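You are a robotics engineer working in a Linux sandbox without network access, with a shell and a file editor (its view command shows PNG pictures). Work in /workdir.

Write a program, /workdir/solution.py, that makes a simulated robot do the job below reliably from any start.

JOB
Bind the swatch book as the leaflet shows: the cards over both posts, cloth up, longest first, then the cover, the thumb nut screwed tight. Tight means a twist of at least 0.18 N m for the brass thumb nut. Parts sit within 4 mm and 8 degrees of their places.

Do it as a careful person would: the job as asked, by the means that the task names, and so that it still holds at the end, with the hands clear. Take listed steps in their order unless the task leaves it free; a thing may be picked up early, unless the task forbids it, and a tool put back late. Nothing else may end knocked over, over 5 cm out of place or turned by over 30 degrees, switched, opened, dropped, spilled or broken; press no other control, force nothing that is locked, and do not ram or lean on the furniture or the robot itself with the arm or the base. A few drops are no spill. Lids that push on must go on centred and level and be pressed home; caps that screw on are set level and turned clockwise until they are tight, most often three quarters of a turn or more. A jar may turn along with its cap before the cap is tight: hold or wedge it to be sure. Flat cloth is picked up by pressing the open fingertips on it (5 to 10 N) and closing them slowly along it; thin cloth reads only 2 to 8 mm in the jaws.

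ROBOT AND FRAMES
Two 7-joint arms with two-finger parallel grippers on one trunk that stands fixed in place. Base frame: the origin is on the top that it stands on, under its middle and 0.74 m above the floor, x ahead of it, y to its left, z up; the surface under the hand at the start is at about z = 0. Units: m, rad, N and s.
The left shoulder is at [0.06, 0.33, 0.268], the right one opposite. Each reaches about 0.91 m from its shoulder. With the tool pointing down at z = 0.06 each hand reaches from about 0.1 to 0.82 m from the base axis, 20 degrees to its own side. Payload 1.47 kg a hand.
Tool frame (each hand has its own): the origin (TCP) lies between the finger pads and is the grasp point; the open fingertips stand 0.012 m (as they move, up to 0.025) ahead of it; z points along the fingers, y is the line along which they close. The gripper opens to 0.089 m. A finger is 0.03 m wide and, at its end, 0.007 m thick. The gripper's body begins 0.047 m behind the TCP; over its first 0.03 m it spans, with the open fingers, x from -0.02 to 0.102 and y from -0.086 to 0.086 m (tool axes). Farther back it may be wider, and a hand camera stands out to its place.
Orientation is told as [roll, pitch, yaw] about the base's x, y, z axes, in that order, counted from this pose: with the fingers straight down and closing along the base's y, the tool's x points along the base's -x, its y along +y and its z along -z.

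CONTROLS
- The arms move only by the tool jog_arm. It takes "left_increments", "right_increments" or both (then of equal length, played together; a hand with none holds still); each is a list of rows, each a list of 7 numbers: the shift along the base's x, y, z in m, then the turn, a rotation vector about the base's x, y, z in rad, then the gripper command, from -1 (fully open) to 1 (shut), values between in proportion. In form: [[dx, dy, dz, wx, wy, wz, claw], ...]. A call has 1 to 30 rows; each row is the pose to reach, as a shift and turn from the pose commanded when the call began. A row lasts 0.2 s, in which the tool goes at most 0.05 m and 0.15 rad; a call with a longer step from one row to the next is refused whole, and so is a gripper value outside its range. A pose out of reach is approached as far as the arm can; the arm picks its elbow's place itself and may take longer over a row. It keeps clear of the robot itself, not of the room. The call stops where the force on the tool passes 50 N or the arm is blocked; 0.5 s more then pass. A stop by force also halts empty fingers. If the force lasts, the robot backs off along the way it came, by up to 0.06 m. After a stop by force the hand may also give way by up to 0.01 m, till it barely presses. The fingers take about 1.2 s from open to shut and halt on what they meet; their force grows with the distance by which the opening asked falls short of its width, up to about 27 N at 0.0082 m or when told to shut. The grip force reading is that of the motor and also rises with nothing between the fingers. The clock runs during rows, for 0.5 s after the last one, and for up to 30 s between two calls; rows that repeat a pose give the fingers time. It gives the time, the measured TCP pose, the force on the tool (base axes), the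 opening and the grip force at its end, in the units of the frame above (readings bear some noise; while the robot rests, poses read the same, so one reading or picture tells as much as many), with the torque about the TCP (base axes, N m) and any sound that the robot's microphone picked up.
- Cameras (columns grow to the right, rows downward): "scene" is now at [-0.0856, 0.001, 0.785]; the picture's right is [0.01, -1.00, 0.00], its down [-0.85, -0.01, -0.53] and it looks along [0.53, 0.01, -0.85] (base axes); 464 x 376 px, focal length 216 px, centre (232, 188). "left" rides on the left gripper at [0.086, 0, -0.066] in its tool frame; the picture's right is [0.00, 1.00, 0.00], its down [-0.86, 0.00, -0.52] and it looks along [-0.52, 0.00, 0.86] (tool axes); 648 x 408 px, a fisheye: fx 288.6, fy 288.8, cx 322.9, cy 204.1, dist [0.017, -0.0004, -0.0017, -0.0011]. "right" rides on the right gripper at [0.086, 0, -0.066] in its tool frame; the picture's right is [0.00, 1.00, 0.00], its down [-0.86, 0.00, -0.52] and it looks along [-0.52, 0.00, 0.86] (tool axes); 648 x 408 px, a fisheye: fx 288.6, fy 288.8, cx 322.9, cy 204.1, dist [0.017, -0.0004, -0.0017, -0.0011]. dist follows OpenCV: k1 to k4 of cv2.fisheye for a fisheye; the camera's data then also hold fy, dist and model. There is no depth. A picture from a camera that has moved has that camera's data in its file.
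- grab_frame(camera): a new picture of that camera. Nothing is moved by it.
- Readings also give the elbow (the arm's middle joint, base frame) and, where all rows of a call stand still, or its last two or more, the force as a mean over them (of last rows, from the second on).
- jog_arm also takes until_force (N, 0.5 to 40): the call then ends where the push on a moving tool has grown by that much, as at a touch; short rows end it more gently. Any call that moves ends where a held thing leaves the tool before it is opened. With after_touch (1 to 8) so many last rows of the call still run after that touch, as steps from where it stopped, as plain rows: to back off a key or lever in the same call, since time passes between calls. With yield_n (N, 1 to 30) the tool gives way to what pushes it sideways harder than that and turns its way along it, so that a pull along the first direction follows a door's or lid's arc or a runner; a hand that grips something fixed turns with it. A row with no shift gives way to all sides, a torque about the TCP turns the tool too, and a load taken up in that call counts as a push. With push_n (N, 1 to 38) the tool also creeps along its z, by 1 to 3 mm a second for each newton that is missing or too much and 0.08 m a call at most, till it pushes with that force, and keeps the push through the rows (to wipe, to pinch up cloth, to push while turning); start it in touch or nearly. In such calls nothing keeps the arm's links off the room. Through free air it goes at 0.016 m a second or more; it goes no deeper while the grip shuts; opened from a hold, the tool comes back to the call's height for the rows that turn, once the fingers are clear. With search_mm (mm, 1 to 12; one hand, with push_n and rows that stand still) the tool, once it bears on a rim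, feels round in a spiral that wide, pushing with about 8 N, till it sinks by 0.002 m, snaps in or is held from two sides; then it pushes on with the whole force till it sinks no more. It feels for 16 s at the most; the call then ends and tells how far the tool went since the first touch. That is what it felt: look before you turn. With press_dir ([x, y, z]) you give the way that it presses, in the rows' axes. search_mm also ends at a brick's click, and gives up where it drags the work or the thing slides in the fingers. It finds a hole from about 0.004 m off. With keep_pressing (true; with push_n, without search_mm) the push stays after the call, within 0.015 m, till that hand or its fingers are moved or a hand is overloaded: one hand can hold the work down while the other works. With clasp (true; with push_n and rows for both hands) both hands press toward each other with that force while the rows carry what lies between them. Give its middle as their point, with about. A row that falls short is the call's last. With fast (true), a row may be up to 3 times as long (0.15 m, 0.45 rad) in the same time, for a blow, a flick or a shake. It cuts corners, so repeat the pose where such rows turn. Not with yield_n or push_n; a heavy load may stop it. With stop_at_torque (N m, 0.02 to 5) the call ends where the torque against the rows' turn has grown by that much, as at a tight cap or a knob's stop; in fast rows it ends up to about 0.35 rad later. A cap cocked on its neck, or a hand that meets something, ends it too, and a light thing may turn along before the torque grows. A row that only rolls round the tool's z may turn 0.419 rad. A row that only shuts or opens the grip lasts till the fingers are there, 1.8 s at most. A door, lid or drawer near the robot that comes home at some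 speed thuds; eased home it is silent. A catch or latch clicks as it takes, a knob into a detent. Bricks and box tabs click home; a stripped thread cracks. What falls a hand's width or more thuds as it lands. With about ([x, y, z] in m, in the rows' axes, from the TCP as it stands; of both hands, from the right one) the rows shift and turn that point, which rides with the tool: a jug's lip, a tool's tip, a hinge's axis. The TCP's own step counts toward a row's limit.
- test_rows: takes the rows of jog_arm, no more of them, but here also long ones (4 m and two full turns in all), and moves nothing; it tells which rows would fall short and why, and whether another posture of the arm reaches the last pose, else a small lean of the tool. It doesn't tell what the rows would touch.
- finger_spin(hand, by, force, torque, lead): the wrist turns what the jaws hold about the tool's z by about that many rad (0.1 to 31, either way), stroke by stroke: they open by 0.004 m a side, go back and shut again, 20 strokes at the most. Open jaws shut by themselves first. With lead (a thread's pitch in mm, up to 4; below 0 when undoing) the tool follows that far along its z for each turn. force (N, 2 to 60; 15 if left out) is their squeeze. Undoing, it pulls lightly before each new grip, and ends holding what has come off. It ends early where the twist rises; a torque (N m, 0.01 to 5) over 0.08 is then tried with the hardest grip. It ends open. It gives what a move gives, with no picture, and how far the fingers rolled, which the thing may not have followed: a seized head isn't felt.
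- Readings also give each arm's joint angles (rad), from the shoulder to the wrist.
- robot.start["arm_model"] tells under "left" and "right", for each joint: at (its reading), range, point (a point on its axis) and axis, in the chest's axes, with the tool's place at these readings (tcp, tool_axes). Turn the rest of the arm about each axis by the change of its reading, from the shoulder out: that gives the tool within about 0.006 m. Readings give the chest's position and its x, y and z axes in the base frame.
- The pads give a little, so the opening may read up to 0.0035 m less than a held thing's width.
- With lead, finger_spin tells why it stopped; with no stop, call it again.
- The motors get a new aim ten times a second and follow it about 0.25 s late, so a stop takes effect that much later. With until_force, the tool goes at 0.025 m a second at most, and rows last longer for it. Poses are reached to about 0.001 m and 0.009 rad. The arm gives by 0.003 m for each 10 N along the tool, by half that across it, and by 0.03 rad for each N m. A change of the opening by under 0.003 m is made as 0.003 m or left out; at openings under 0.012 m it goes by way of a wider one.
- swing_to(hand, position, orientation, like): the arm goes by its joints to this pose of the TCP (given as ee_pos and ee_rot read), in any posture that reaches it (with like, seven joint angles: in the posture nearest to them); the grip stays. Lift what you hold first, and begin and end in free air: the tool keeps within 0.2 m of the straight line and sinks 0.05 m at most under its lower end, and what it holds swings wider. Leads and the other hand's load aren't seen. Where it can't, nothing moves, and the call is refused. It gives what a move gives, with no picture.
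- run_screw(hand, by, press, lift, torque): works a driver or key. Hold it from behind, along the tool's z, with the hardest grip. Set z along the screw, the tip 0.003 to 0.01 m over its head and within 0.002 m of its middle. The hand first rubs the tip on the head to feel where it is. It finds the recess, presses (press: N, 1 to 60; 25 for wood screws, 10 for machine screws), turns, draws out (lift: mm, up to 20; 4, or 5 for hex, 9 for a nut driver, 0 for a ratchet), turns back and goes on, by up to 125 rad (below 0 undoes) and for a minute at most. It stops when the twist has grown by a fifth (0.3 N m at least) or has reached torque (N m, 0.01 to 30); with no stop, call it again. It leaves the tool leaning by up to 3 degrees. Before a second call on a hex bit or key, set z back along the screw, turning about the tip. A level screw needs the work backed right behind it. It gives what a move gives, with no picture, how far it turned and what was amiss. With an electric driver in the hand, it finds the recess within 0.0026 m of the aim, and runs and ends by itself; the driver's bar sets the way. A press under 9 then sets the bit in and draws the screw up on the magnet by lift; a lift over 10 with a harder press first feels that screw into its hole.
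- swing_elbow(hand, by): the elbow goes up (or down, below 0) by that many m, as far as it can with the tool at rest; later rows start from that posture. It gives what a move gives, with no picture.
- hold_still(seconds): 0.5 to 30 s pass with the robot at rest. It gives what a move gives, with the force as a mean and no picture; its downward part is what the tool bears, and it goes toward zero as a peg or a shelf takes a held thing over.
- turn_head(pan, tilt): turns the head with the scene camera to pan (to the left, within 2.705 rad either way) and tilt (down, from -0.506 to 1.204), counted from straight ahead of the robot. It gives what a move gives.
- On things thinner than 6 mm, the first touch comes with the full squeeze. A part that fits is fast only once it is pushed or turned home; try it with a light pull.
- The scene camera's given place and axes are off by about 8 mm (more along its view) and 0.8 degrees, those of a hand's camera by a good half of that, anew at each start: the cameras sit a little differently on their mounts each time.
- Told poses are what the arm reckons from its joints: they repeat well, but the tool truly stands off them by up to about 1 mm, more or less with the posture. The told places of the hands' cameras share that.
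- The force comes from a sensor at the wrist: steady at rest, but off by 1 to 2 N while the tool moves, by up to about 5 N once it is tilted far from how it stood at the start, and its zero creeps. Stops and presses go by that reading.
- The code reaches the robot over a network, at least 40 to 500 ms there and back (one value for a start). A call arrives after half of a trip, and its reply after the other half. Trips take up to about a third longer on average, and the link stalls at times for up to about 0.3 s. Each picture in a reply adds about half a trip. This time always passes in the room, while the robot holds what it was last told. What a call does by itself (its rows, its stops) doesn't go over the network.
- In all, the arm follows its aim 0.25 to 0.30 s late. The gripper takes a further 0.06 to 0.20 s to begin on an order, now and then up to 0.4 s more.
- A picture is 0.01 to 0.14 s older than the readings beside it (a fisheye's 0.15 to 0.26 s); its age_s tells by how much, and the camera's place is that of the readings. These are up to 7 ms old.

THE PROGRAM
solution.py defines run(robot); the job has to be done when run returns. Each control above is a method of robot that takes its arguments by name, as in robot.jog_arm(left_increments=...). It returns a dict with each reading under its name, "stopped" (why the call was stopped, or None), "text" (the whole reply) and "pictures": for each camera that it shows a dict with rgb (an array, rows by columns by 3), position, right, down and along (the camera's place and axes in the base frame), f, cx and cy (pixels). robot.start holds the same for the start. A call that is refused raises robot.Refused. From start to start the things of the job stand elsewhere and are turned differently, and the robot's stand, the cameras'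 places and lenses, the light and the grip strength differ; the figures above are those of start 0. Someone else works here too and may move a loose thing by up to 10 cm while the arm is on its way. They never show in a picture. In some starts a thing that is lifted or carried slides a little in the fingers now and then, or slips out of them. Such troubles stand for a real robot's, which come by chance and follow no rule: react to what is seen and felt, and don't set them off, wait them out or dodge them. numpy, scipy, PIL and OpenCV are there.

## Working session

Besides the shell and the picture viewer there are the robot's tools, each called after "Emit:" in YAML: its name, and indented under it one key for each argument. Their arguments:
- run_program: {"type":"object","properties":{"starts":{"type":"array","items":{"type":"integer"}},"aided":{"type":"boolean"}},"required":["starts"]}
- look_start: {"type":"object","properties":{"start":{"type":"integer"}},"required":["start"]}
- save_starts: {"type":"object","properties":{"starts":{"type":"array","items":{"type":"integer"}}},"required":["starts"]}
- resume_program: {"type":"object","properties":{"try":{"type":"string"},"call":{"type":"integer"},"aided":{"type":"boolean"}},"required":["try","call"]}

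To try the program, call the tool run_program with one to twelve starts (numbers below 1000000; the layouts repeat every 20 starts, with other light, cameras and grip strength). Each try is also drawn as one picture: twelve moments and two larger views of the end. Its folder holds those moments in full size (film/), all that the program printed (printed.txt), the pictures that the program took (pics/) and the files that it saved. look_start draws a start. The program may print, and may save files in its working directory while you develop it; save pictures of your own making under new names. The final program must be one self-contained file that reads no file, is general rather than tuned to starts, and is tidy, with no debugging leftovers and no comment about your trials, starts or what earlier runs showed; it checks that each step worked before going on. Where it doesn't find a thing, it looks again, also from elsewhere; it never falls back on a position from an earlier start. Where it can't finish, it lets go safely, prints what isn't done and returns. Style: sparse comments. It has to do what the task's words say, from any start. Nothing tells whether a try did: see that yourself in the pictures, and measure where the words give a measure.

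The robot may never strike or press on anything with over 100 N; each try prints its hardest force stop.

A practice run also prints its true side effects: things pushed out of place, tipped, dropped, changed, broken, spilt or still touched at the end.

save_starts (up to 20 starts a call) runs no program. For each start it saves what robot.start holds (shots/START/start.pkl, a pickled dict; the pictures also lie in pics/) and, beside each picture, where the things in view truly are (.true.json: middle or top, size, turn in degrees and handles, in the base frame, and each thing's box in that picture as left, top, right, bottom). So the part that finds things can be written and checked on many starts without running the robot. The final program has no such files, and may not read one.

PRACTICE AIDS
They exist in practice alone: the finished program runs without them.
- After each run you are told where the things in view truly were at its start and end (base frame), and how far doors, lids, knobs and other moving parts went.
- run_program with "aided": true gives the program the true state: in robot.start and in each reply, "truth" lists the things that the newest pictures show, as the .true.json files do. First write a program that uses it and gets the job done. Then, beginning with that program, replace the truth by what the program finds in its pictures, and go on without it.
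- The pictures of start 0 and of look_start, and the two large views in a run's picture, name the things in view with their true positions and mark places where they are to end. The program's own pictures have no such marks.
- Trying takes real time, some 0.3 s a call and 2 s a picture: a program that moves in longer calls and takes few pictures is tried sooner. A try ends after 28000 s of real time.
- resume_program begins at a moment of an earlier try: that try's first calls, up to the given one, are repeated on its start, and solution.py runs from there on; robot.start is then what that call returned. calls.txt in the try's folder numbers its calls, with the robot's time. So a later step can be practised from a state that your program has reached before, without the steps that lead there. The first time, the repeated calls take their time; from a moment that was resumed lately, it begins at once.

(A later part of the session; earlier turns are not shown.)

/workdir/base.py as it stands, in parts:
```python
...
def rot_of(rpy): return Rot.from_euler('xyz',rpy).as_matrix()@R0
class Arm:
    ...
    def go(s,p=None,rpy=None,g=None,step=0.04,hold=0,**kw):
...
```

View /workdir/v/a.png

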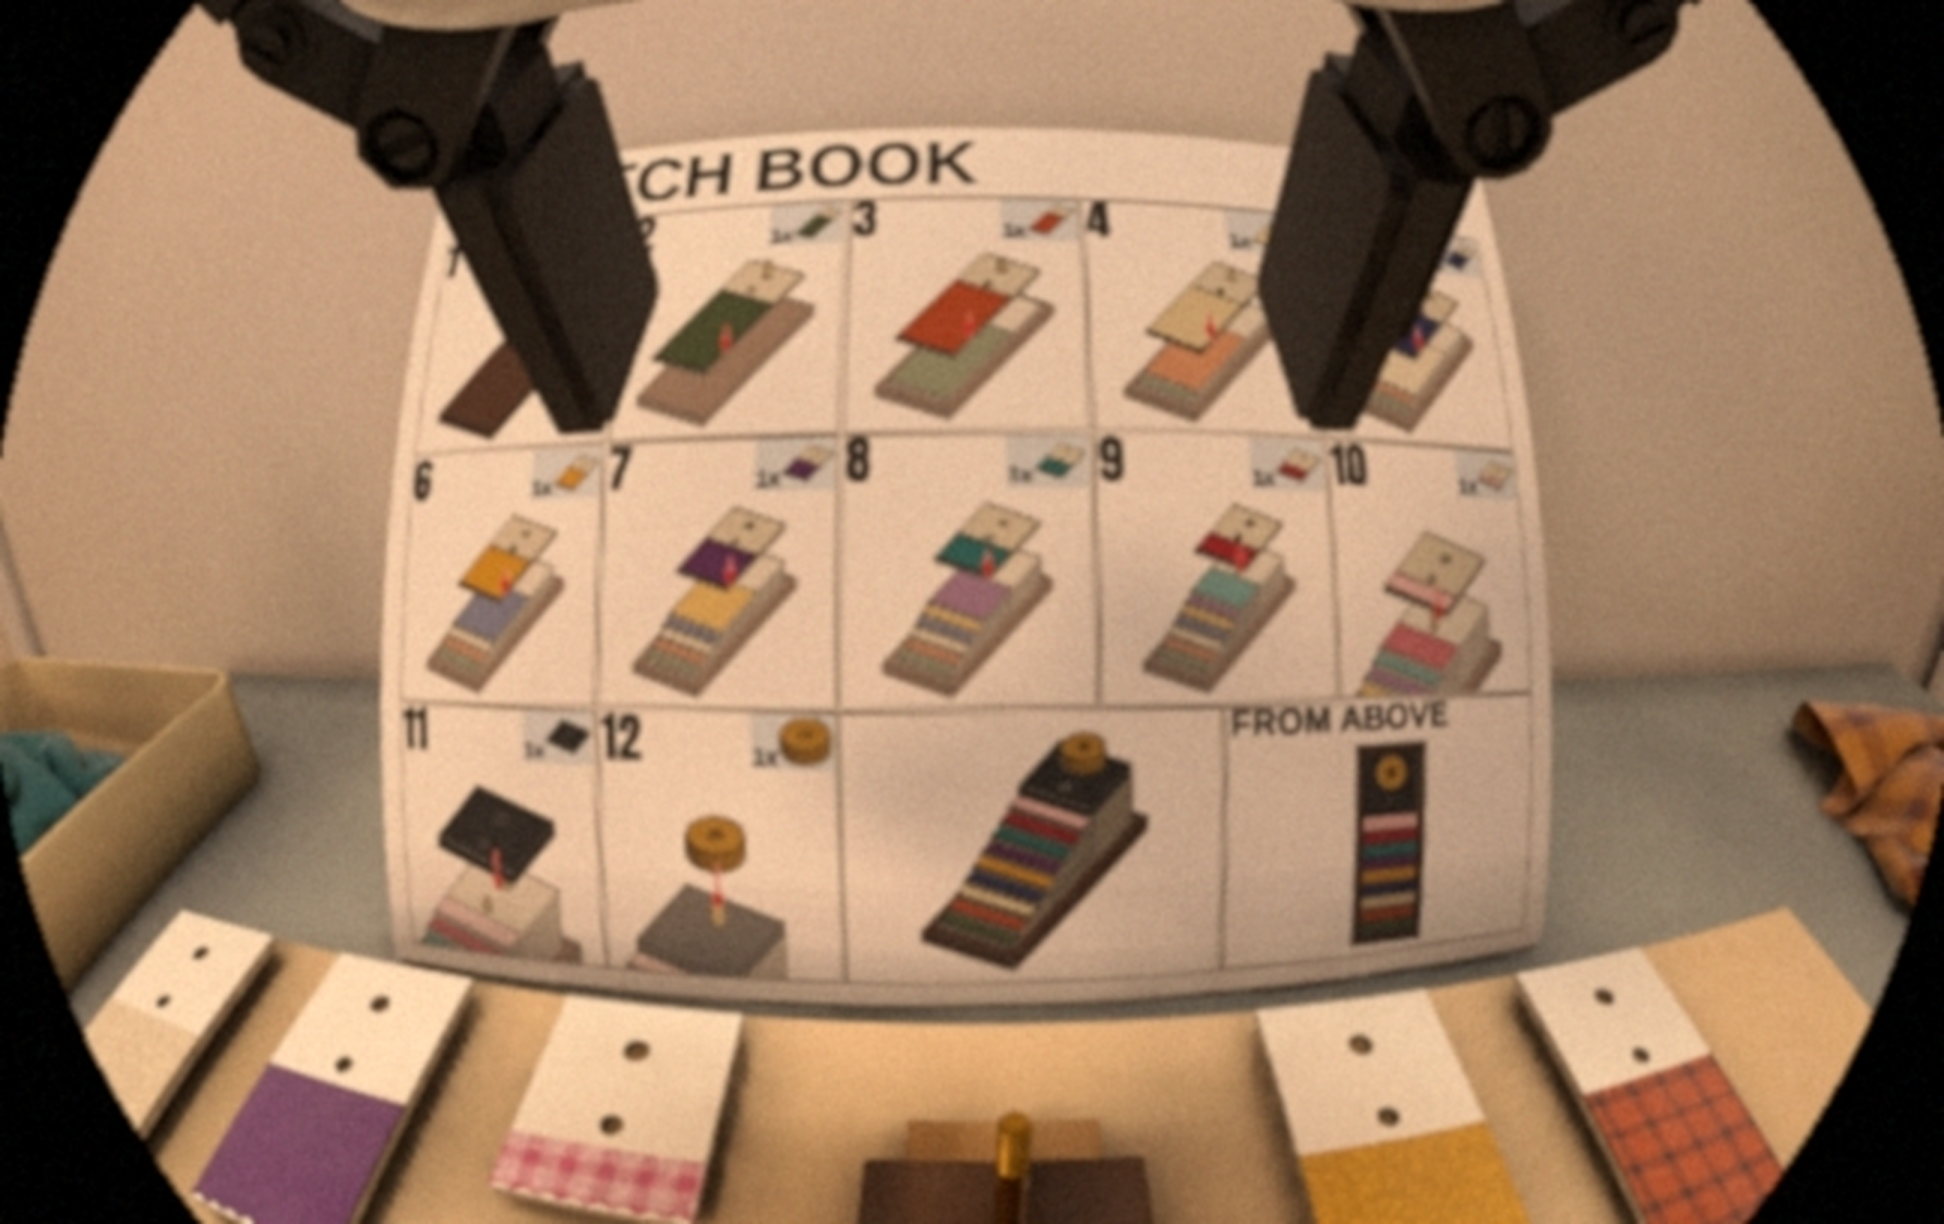

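View /workdir/v/b.png

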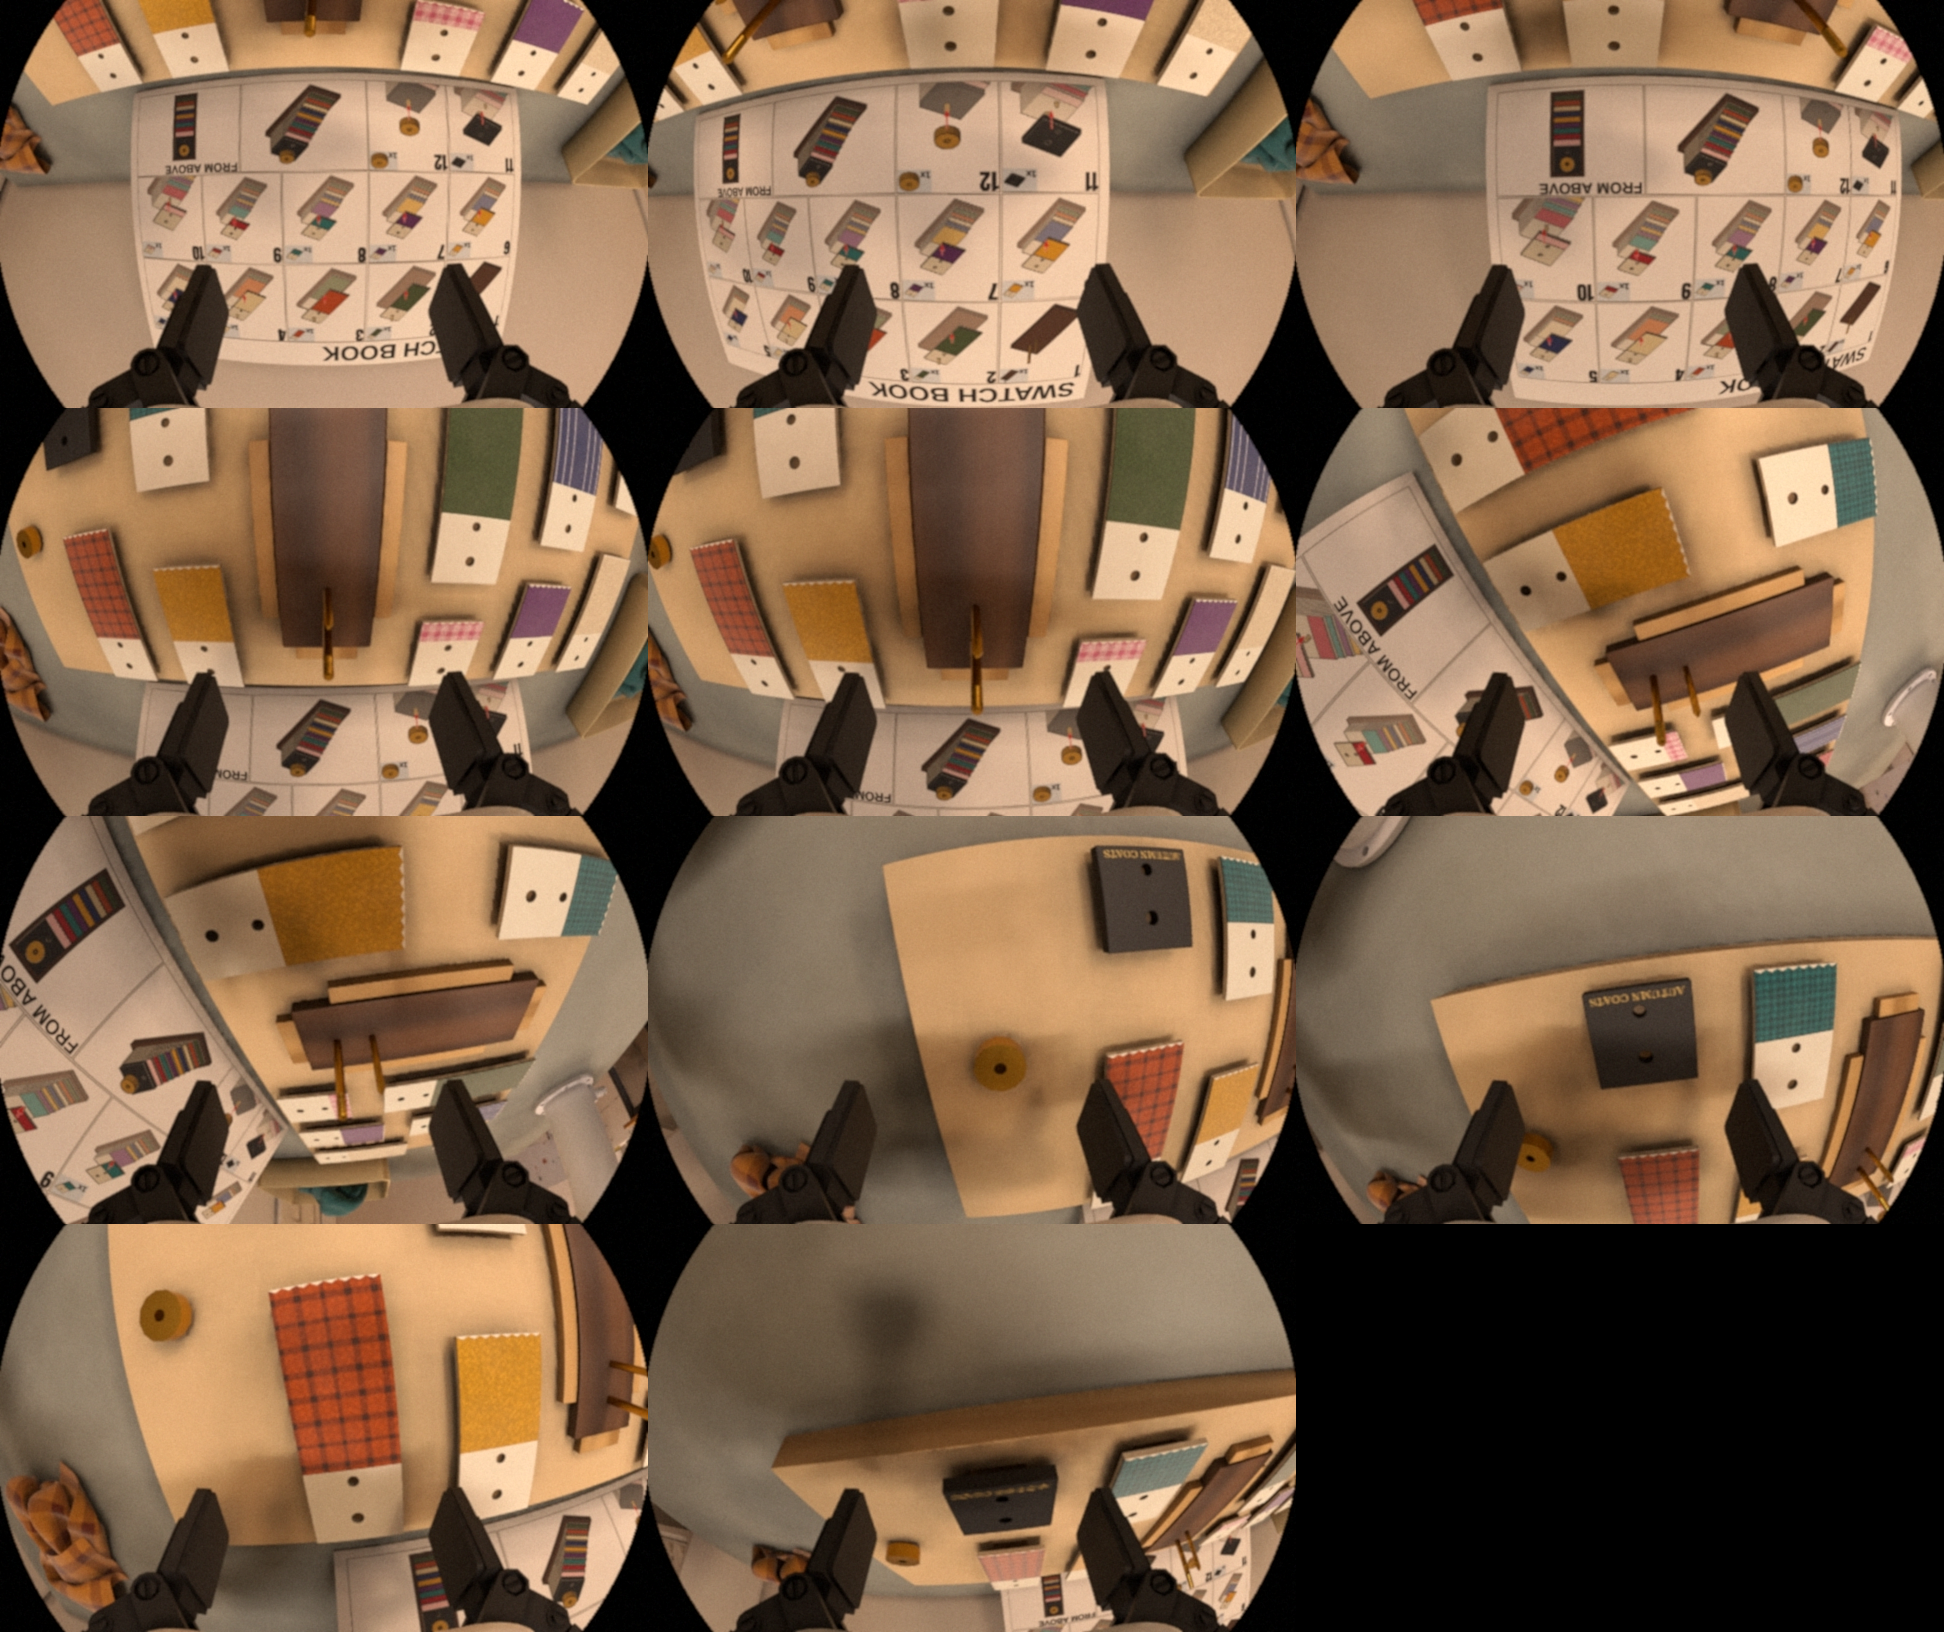

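```bash
cd /workdir; cat > cam.py <<'E'
import numpy as np, cv2
def axes(p): return np.array([p['right'],p['down'],p['along']],float)
def project(p,X,pos=None,A=None):
    A=axes(p) if A is None else A; pos=np.asarray(p['position'],float) if pos is None else pos
    c=(np.asarray(X,float)-pos)@A.T
    if 'dist' not in p:
        return np.stack([p['cx']+p['f']*c[...,0]/c[...,2],p['cy']+p['f']*c[...,1]/c[...,2]],-1)
    r=np.hypot(c[...,0],c[...,1])+1e-12; th=np.arctan2(r,c[...,2]); k=p['dist']; t2=th*th
    d=th*(1+t2*(k[0]+t2*(k[1]+t2*(k[2]+t2*k[3]))))
    return np.stack([p['cx']+p['f']*d*c[...,0]/r,p['cy']+p['fy']*d*c[...,1]/r],-1)
def ray(p,uv):
    uv=np.asarray(uv,float); x=(uv[...,0]-p['cx'])/p['f']; y=(uv[...,1]-p['cy'])/p['fy']; d=np.hypot(x,y)+1e-12; th=d.copy(); k=p['dist']
    for _ in range(8):
        t2=th*th; th=d/(1+t2*(k[0]+t2*(k[1]+t2*(k[2]+t2*k[3]))))
    return np.stack([np.sin(th)*x/d,np.sin(th)*y/d,np.cos(th)],-1)@axes(p)
def ortho(p,x0,x1,y0,y1,z,res):
    xs=np.arange(x1,x0,-res); ys=np.arange(y1,y0,-res)
    X,Y=np.meshgrid(xs,ys,indexing='ij'); uv=project(p,np.stack([X,Y,np.full_like(X,z)],-1)).astype(np.float32)
    return cv2.remap(p['rgb'],uv[...,0],uv[...,1],cv2.INTER_CUBIC)
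E
python3 -c "
import pickle,cv2,numpy as np
from cam import *
o=pickle.load(open('runs/002_start0/out.pkl','rb'))
P=[r['pictures']['right'] for n,r in o]
def z(i,u,v,w,h,k): 
    return cv2.resize(P[i]['rgb'][v:v+h,u:u+w],None,fx=k,fy=k,interpolation=cv2.INTER_CUBIC)
a=np.hstack([z(4,280,190,100,130,6),z(5,330,230,100,130,6),z(6,310,190,100,130,6)])
b=np.hstack([z(7,300,190,100,130,6),z(8,300,150,100,130,6),z(9,305,210,100,130,6)])
cv2.imwrite('v/a.png',np.vstack([a,b])[...,::-1])
print(o[-1][1]['text'])
"
```

```text
taken
```

View /workdir/v/a.png

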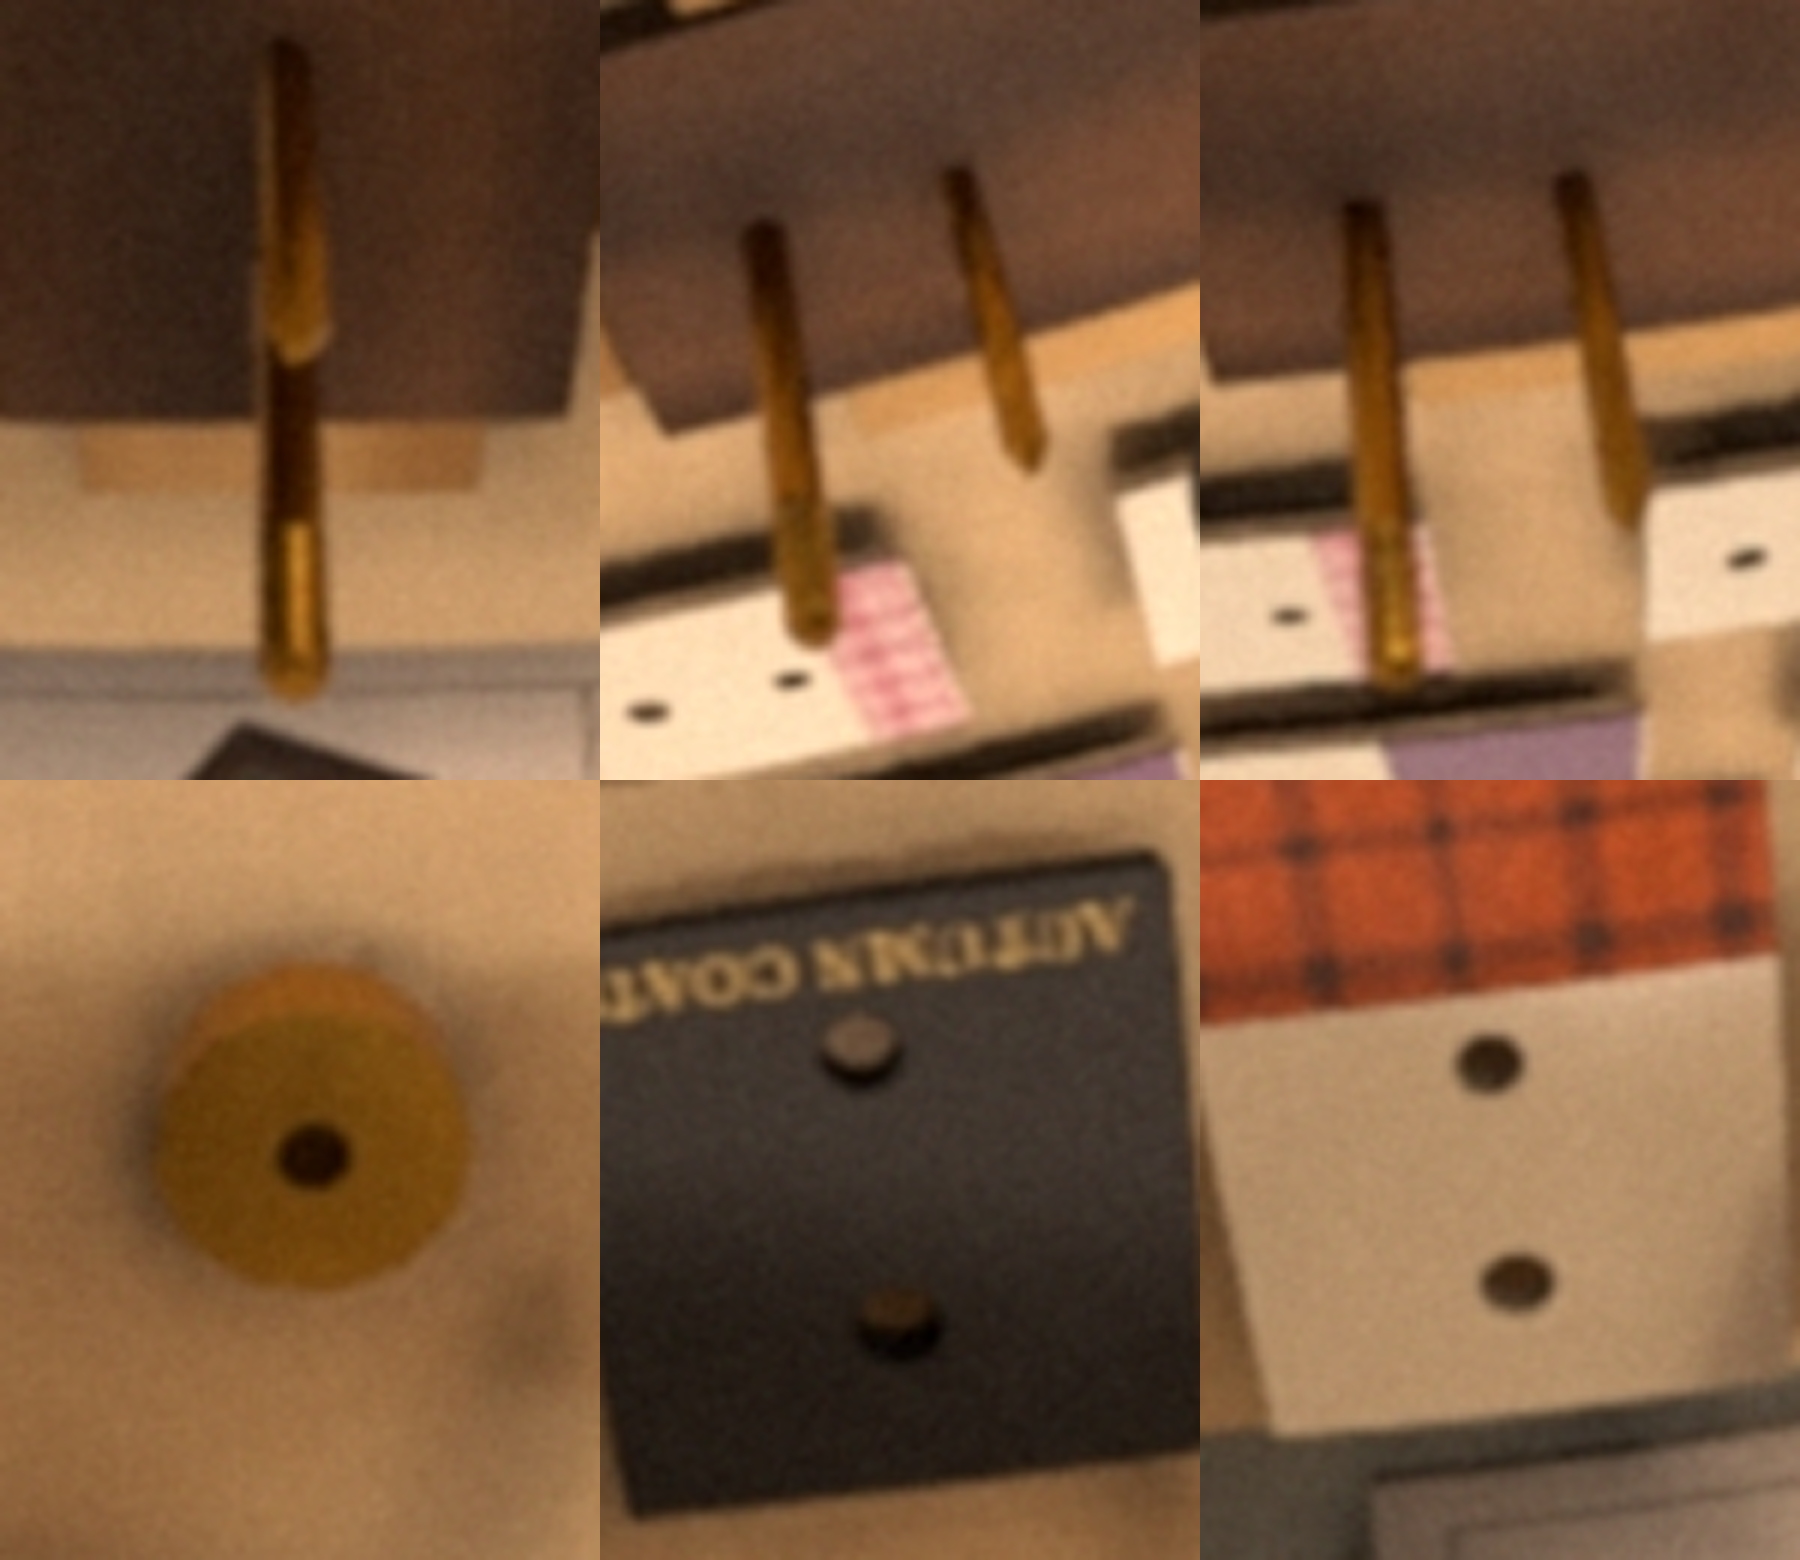

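```bash
cd /workdir; python3 -c "
import pickle,cv2,numpy as np
from cam import *
o=pickle.load(open('runs/002_start0/out.pkl','rb'))
P=[r['pictures']['right'] for n,r in o]
def grid(im,x1,y1,res,st=0.01):
    im=im.copy()
    for k in range(0,100):
        i=int(round(k*st/res))
        if i<im.shape[0]: cv2.line(im,(0,i),(12,i),(0,0,255),1); cv2.putText(im,'%.0f'%((x1-k*st)*1000),(14,i+4),0,0.4,(0,0,255))
        if i<im.shape[1]: cv2.line(im,(i,0),(i,12),(0,0,255),1); cv2.putText(im,'%.0f'%((y1-k*st)*1000),(i-10,24),0,0.4,(0,0,255))
    return im
r=0.0002
a=grid(ortho(P[9],0.35,0.52,-0.18,-0.09,0.040,r),0.52,-0.09,r)
b=grid(ortho(P[8],0.23,0.40,-0.25,-0.10,0.044,r),0.40,-0.10,r)
c=grid(ortho(P[3],0.33,0.50,-0.02,0.10,0.037,r),0.50,0.10,r)
h=min(a.shape[0],b.shape[0],c.shape[0])
cv2.imwrite('v/a.png',np.hstack([a[:h],b[:h],c[:h]])[...,::-1])
def tri(obs):
    A=np.zeros((3,3));b=np.zeros(3)
    for i,uv in obs:
        d=ray(P[i],uv);M=np.eye(3)-np.outer(d,d);A+=M;b+=M@P[i]['position']
    X=np.linalg.solve(A,b)
    return X,[np.round(project(P[i],X)-uv,1) for i,uv in obs]
def q(i,u,v):
    x0,y0,k={4:(280,190,0),5:(330,230,1),6:(310,190,2)}[i]
    return (i,np.array([x0+(u-600*k)/6-.42,y0+v/6-.42]))
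print('tall tip',tri([q(4,295,680),q(5,815,630),q(6,1396,672)]))
print('tall base',tri([q(5,765,235),q(6,1362,212)]))
print('short tip',tri([q(4,297,355),q(5,1033,468),q(6,1635,530)]))
print('short base',tri([q(4,287,55),q(5,957,178),q(6,1572,185)]))
"
```

```text
tall tip (array([0.43849701, 0.04090739, 0.09431977]), [array([-1.2, -3.2]), array([0.1, 1.5]), array([-1.3,  0.8])])
tall base (array([0.43796955, 0.03926683, 0.03946898]), [array([0.3, 0.1]), array([-0.3, -0.1])])
short tip (array([0.41485194, 0.04063615, 0.08261835]), [array([-1.9, -4.1]), array([-0. ,  1.8]), array([-1.8,  0.9])])
short base (array([0.41510089, 0.04057046, 0.03902957]), [array([-1.2, -2.3]), array([-0.2,  1. ]), array([-1.2,  0.5])])
```

View /workdir/v/a.png

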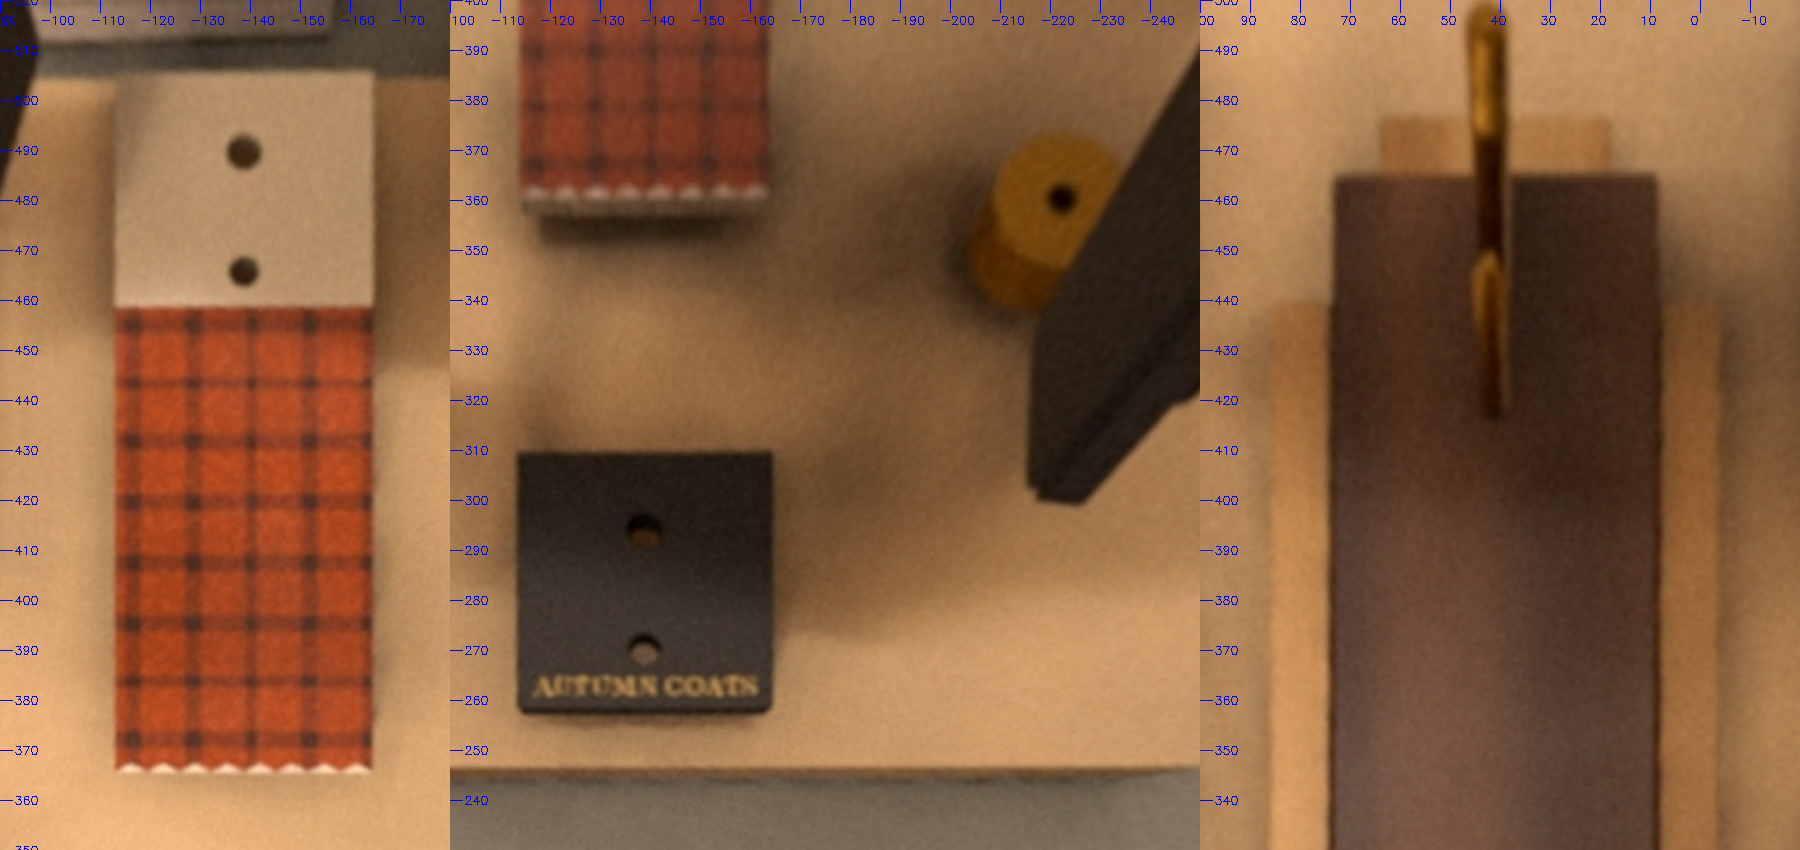

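```bash
cd /workdir; python3 -c "
import pickle,numpy as np
from base import *
from cam import *
np.set_printoptions(precision=4,suppress=True,linewidth=200)
for s in range(20):
    st=pickle.load(open(f'shots/{s}/start.pkl','rb'))
    o=[]
    for h in ('left','right'):
        R=rot_of(st[h+'_ee_rot']);p=st['pictures'][h]
        o+=[R.T@(p['position']-np.array(st[h+'_ee_pos'])),R.T@p['along']]
    print(s,*o)
"
cat base.py > solution.py; cat >> solution.py <<'E'
def run(robot):
    L=Arm(robot,'left'); Rr=Arm(robot,'right')
    out=[]
    def snap(a,name):
        r=robot.grab_frame(camera=a.side); out.append((name,r,a.last))
        for t in r.get('truth',[]):
            if 'green' in t['name'] or 'back' in t['name']: print('    ',t)
    def G(w): return 1-2*w/0.089
    Rr.go([0.35,-0.3,0.25],[0,0,0])
    L.go([0.385,0.135,0.12],[0,0,0],g=G(0.066))
    for i in range(3):
        r=robot.hold_still(seconds=0.5); print(r['left_ee_pos'],r['left_ee_rot'])
    for d in (0.0003,0.0006,0.0009,0.0012,0.0009,0.0006,0.0003,0):
        L.go([0.385+d,0.135+d,0.12])
    snap(L,'above')
    L.go([0.385,0.135,0.07])
    L.go([0.385,0.135,0.04],step=0.003,until_force=3)
    L.go(L.p+[0,0,0.003])
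    L.go(g=G(0.056),hold=3)
    L.go([0.385,0.135,0.04],step=0.003,until_force=3)
    L.go([0.385,0.135,0.057])
    snap(L,'low')
    L.go(g=G(0.051),hold=3)
    L.go(g=G(0.048),hold=3)
    snap(L,'grip')
    L.go([0.385,0.135,0.13])
    snap(L,'lifted')
    L.go(g=1,hold=3)
    snap(L,'full')
    L.go([0.385,0.04,0.125])
    snap(L,'before')
    L.go([0.433,0.04,0.125])
    snap(L,'over')
    L.go([0.433,0.04,0.105],step=0.002,until_force=3)
    snap(L,'in')
    L.go([0.433,0.04,0.055],step=0.003,until_force=4)
    snap(L,'down')
    L.go(g=G(0.066),hold=3)
    L.go([0.433,0.04,0.13])
    snap(L,'done')
    pickle.dump(out,open('out.pkl','wb'))
E
```

```text
0 [ 0.0867 -0.     -0.0659] [-0.5179 -0.0024  0.8555] [ 0.0865 -0.0003 -0.0664] [-0.5169 -0.0018  0.856 ]
1 [ 0.0867 -0.0001 -0.0658] [-0.5167 -0.0006  0.8561] [ 0.0865 -0.0004 -0.0663] [-0.5168 -0.0006  0.8562]
2 [ 0.0863  0.0001 -0.0661] [-0.517  -0.0021  0.856 ] [ 0.0859  0.0006 -0.0664] [-0.5162 -0.0005  0.8565]
3 [ 0.0865 -0.0001 -0.0658] [-0.5182 -0.0001  0.8553] [ 0.0867 -0.0005 -0.0663] [-0.518  -0.0014  0.8554]
4 [ 0.0864  0.0006 -0.0659] [-0.517   0.0012  0.856 ] [ 0.087  -0.0001 -0.0665] [-0.5163  0.0015  0.8564]
5 [ 0.0861 -0.0003 -0.066 ] [-0.5189 -0.0016  0.8548] [ 0.0859  0.0003 -0.0666] [-0.5184 -0.0009  0.8551]
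6 [ 0.0864 -0.0004 -0.0658] [-0.5179  0.      0.8555] [ 0.0861  0.     -0.0663] [-0.5174 -0.0003  0.8558]
7 [ 0.0866 -0.0003 -0.066 ] [-0.5169 -0.0001  0.8561] [ 0.086  -0.0004 -0.0664] [-0.5157  0.0003  0.8567]
8 [ 0.086  -0.0003 -0.0659] [-0.5177  0.001   0.8555] [ 0.0862  0.0005 -0.0664] [-0.5173 -0.0001  0.8559]
9 [ 0.0867 -0.0001 -0.0661] [-0.5159 -0.0005  0.8567] [ 0.0864 -0.0005 -0.0664] [-0.5165 -0.0001  0.8563]
10 [ 0.0864  0.0004 -0.066 ] [-0.5174  0.001   0.8558] [ 0.0871  0.0001 -0.0664] [-0.5174  0.0017  0.8557]
11 [ 0.0867  0.     -0.0662] [-0.5176  0.0018  0.8557] [ 0.0868 -0.0004 -0.0666] [-0.5173  0.0011  0.8558]
12 [ 0.0863  0.0002 -0.0661] [-0.5163 -0.0005  0.8563] [ 0.0866  0.0007 -0.0666] [-0.5159 -0.0007  0.8567]
13 [ 0.0866 -0.0001 -0.0658] [-0.5176 -0.0003  0.8556] [ 0.0869 -0.0003 -0.0664] [-0.5178 -0.0001  0.8555]
14 [ 0.0868  0.0001 -0.066 ] [-0.5175 -0.0001  0.8557] [ 0.0864 -0.0002 -0.0663] [-0.5171  0.      0.8559]
15 [ 0.0863  0.0003 -0.066 ] [-0.517   0.0018  0.8559] [ 0.0866  0.0005 -0.0663] [-0.5169  0.0015  0.856 ]
16 [ 0.0868  0.0002 -0.0661] [-0.518   0.0001  0.8553] [ 0.0869 -0.0001 -0.0663] [-0.5182 -0.0007  0.8553]
17 [ 0.0866  0.0004 -0.0659] [-0.5161 -0.0004  0.8565] [ 0.0868 -0.0005 -0.0665] [-0.5177  0.      0.8556]
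18 [ 0.0863  0.0002 -0.0657] [-0.5181 -0.0004  0.8554] [ 0.087   0.0002 -0.0665] [-0.518   0.0002  0.8554]
19 [ 0.0864  0.0002 -0.066 ] [-0.5173 -0.0003  0.8558] [ 0.0869  0.0001 -0.0664] [-0.5167 -0.0009  0.8562]
```

Emit:
run_program:
  starts: [0]
  aided: true

```text
start 0: the program ran to its end; ended at 53 s after 39 calls; force stops 0; side effects: none; picture: runs/003_start0/film.png
truly, at the start (base frame, m): green swatch card middle [0.332, 0.135, 0.038], turned -90.0 degrees; orange swatch card middle [0.434, -0.14, 0.038], turned -90.0 degrees; cream swatch card middle [0.439, 0.305, 0.038], turned -90.0 degrees; blue swatch card middle [0.315, 0.22, 0.038], turned -90.0 degrees; yellow swatch card middle [0.45, -0.055, 0.038], turned -90.0 degrees; purple swatch card middle [0.455, 0.22, 0.038], turned -90.0 degrees; teal swatch card middle [0.299, -0.055, 0.038], turned -90.0 degrees; red swatch card middle [0.293, 0.305, 0.038], turned -90.0 degrees; pink swatch card middle [0.472, 0.135, 0.038], turned -90.0 degrees; black book cover middle [0.282, -0.14, 0.04], turned -90.0 degrees; brass thumb nut middle [0.36, -0.225, 0.035], turned -90.0 degrees; swatch book back middle [0.38, 0.04, 0.061], turned -90.0 degrees; swatch work board middle [0.38, 0.04, 0.018], turned -90.0 degrees; swatch book leaflet middle [0.635, 0.05, 0.133], turned -89.0 degrees; teal t-shirt middle [0.527, 0.554, 0.036], its own corners (two of the hem, then the upper outer ends) [[0.519, 0.572, 0.025], [0.513, 0.552, 0.005], [0.588, 0.535, 0.005], [0.423, 0.53, 0.012]], the middle of its top edge [0.524, 0.492, 0.005], 19% lying open; sample basket middle [0.52, 0.55, 0.03], turned -90.0 degrees
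truly, at the end (base frame, m): green swatch card middle [0.38, 0.04, 0.039], turned -90.0 degrees; orange swatch card middle [0.434, -0.14, 0.038], turned -90.0 degrees; cream swatch card middle [0.439, 0.305, 0.038], turned -90.0 degrees; blue swatch card middle [0.315, 0.22, 0.038], turned -90.0 degrees; yellow swatch card middle [0.45, -0.055, 0.038], turned -90.0 degrees; purple swatch card middle [0.455, 0.22, 0.038], turned -90.0 degrees; teal swatch card middle [0.299, -0.055, 0.038], turned -90.0 degrees; red swatch card middle [0.293, 0.305, 0.038], turned -90.0 degrees; pink swatch card middle [0.472, 0.135, 0.038], turned -90.0 degrees; black book cover middle [0.282, -0.14, 0.04], turned -90.0 degrees; brass thumb nut middle [0.36, -0.225, 0.035], turned -90.0 degrees; swatch book back middle [0.38, 0.04, 0.061], turned -90.0 degrees; swatch work board middle [0.38, 0.04, 0.018], turned -90.0 degrees; swatch book leaflet middle [0.635, 0.05, 0.133], turned -89.0 degrees; checked neckerchief middle [0.542, -0.468, 0.021], its own corners [[0.514, -0.506, 0.001], [0.441, -0.419, 0.004], [0.515, -0.406, 0.025], [0.67, -0.557, 0.001]], 26% lying open
> [0.3841, 0.0396, 0.1247] [0.0, 0.0, 0.002] F [-0.2, 0.3, -0.4] T [-0.04, -0.06, -0.01] op 0.0521 26.2 None 38.0 []
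     {'name': 'green swatch card', 'centre': [0.331, 0.04, 0.106], 'size': [0.052, 0.152, 0.004], 'yaw': -90.0, 'tilt': 0, 'foot_top_z': [0.103, 0.108]}
     {'name': 'swatch book back', 'centre': [0.38, 0.04, 0.061], 'size': [0.066, 0.168, 0.067], 'yaw': -90.0, 'tilt': 0, 'foot_top_z': [0.027, 0.094]}
left [0.433 0.04  0.125] -> [0.4324, 0.0404, 0.1245] [0.0, 0.0, 0.002] F [-0.1, 0.5, 0.0] T [-0.07, -0.03, 0.0] op 0.0521 26.2 None 39.8 []
     {'name': 'green swatch card', 'centre': [0.38, 0.04, 0.106], 'size': [0.052, 0.152, 0.004], 'yaw': -90.0, 'tilt': 0, 'foot_top_z': [0.104, 0.108]}
     {'name': 'swatch book back', 'centre': [0.38, 0.04, 0.061], 'size': [0.066, 0.168, 0.067], 'yaw': -90.0, 'tilt': 0, 'foot_top_z': [0.027, 0.094]}
left [0.433 0.04  0.105] -> [0.4325, 0.0396, 0.1051] [0.0, 0.0, 0.002] F [-0.4, 0.3, 0.0] T [-0.05, -0.08, -0.01] op 0.0521 26.5 None 43.4 []
     {'name': 'green swatch card', 'centre': [0.379, 0.04, 0.086], 'size': [0.052, 0.152, 0.004], 'yaw': -90.0, 'tilt': 0, 'foot_top_z': [0.084, 0.088]}
     {'name': 'swatch book back', 'centre': [0.38, 0.04, 0.061], 'size': [0.066, 0.168, 0.067], 'yaw': -90.0, 'tilt': 0, 'foot_top_z': [0.027, 0.094]}
left [0.433 0.04  0.055] -> [0.4329, 0.0406, 0.0597] [0.0, 0.0, 0.002] F [-0.7, 0.5, 0.8] T [-0.06, -0.06, 0.0] op 0.0521 26.4 stopped in row 17 (left hand): the force on the tool changed by as much as was asked; the commanded pose now lies on the row's line, as far along as the tool got 48.3 []
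     {'name': 'green swatch card', 'centre': [0.38, 0.04, 0.041], 'size': [0.052, 0.152, 0.004], 'yaw': -90.0, 'tilt': 0, 'foot_top_z': [0.039, 0.043]}
     {'name': 'swatch book back', 'centre': [0.38, 0.04, 0.06], 'size': [0.066, 0.168, 0.067], 'yaw': -90.0, 'tilt': 0, 'foot_top_z': [0.027, 0.094]}
left [0.4329 0.0406 0.0597] -> [0.433, 0.0405, 0.0597] [0.0, 0.0, 0.002] F [-0.2, 0.5, 0.0] T [-0.08, -0.04, -0.01] op 0.0661 0.1 None 51.0 []
left [0.433 0.04  0.13 ] -> [0.4326, 0.0397, 0.1302] [-0.002, -0.002, 0.0] F [-0.3, 0.4, 0.1] T [-0.05, -0.04, -0.01] op 0.0661 0.1 None 52.2 []
     {'name': 'green swatch card', 'centre': [0.38, 0.04, 0.039], 'size': [0.052, 0.152, 0.004], 'yaw': -90.0, 'tilt': 0, 'foot_top_z': [0.037, 0.041]}
     {'name': 'swatch book back', 'centre': [0.38, 0.04, 0.061], 'size': [0.066, 0.168, 0.067], 'yaw': -90.0, 'tilt': 0, 'foot_top_z': [0.027, 0.094]}
```

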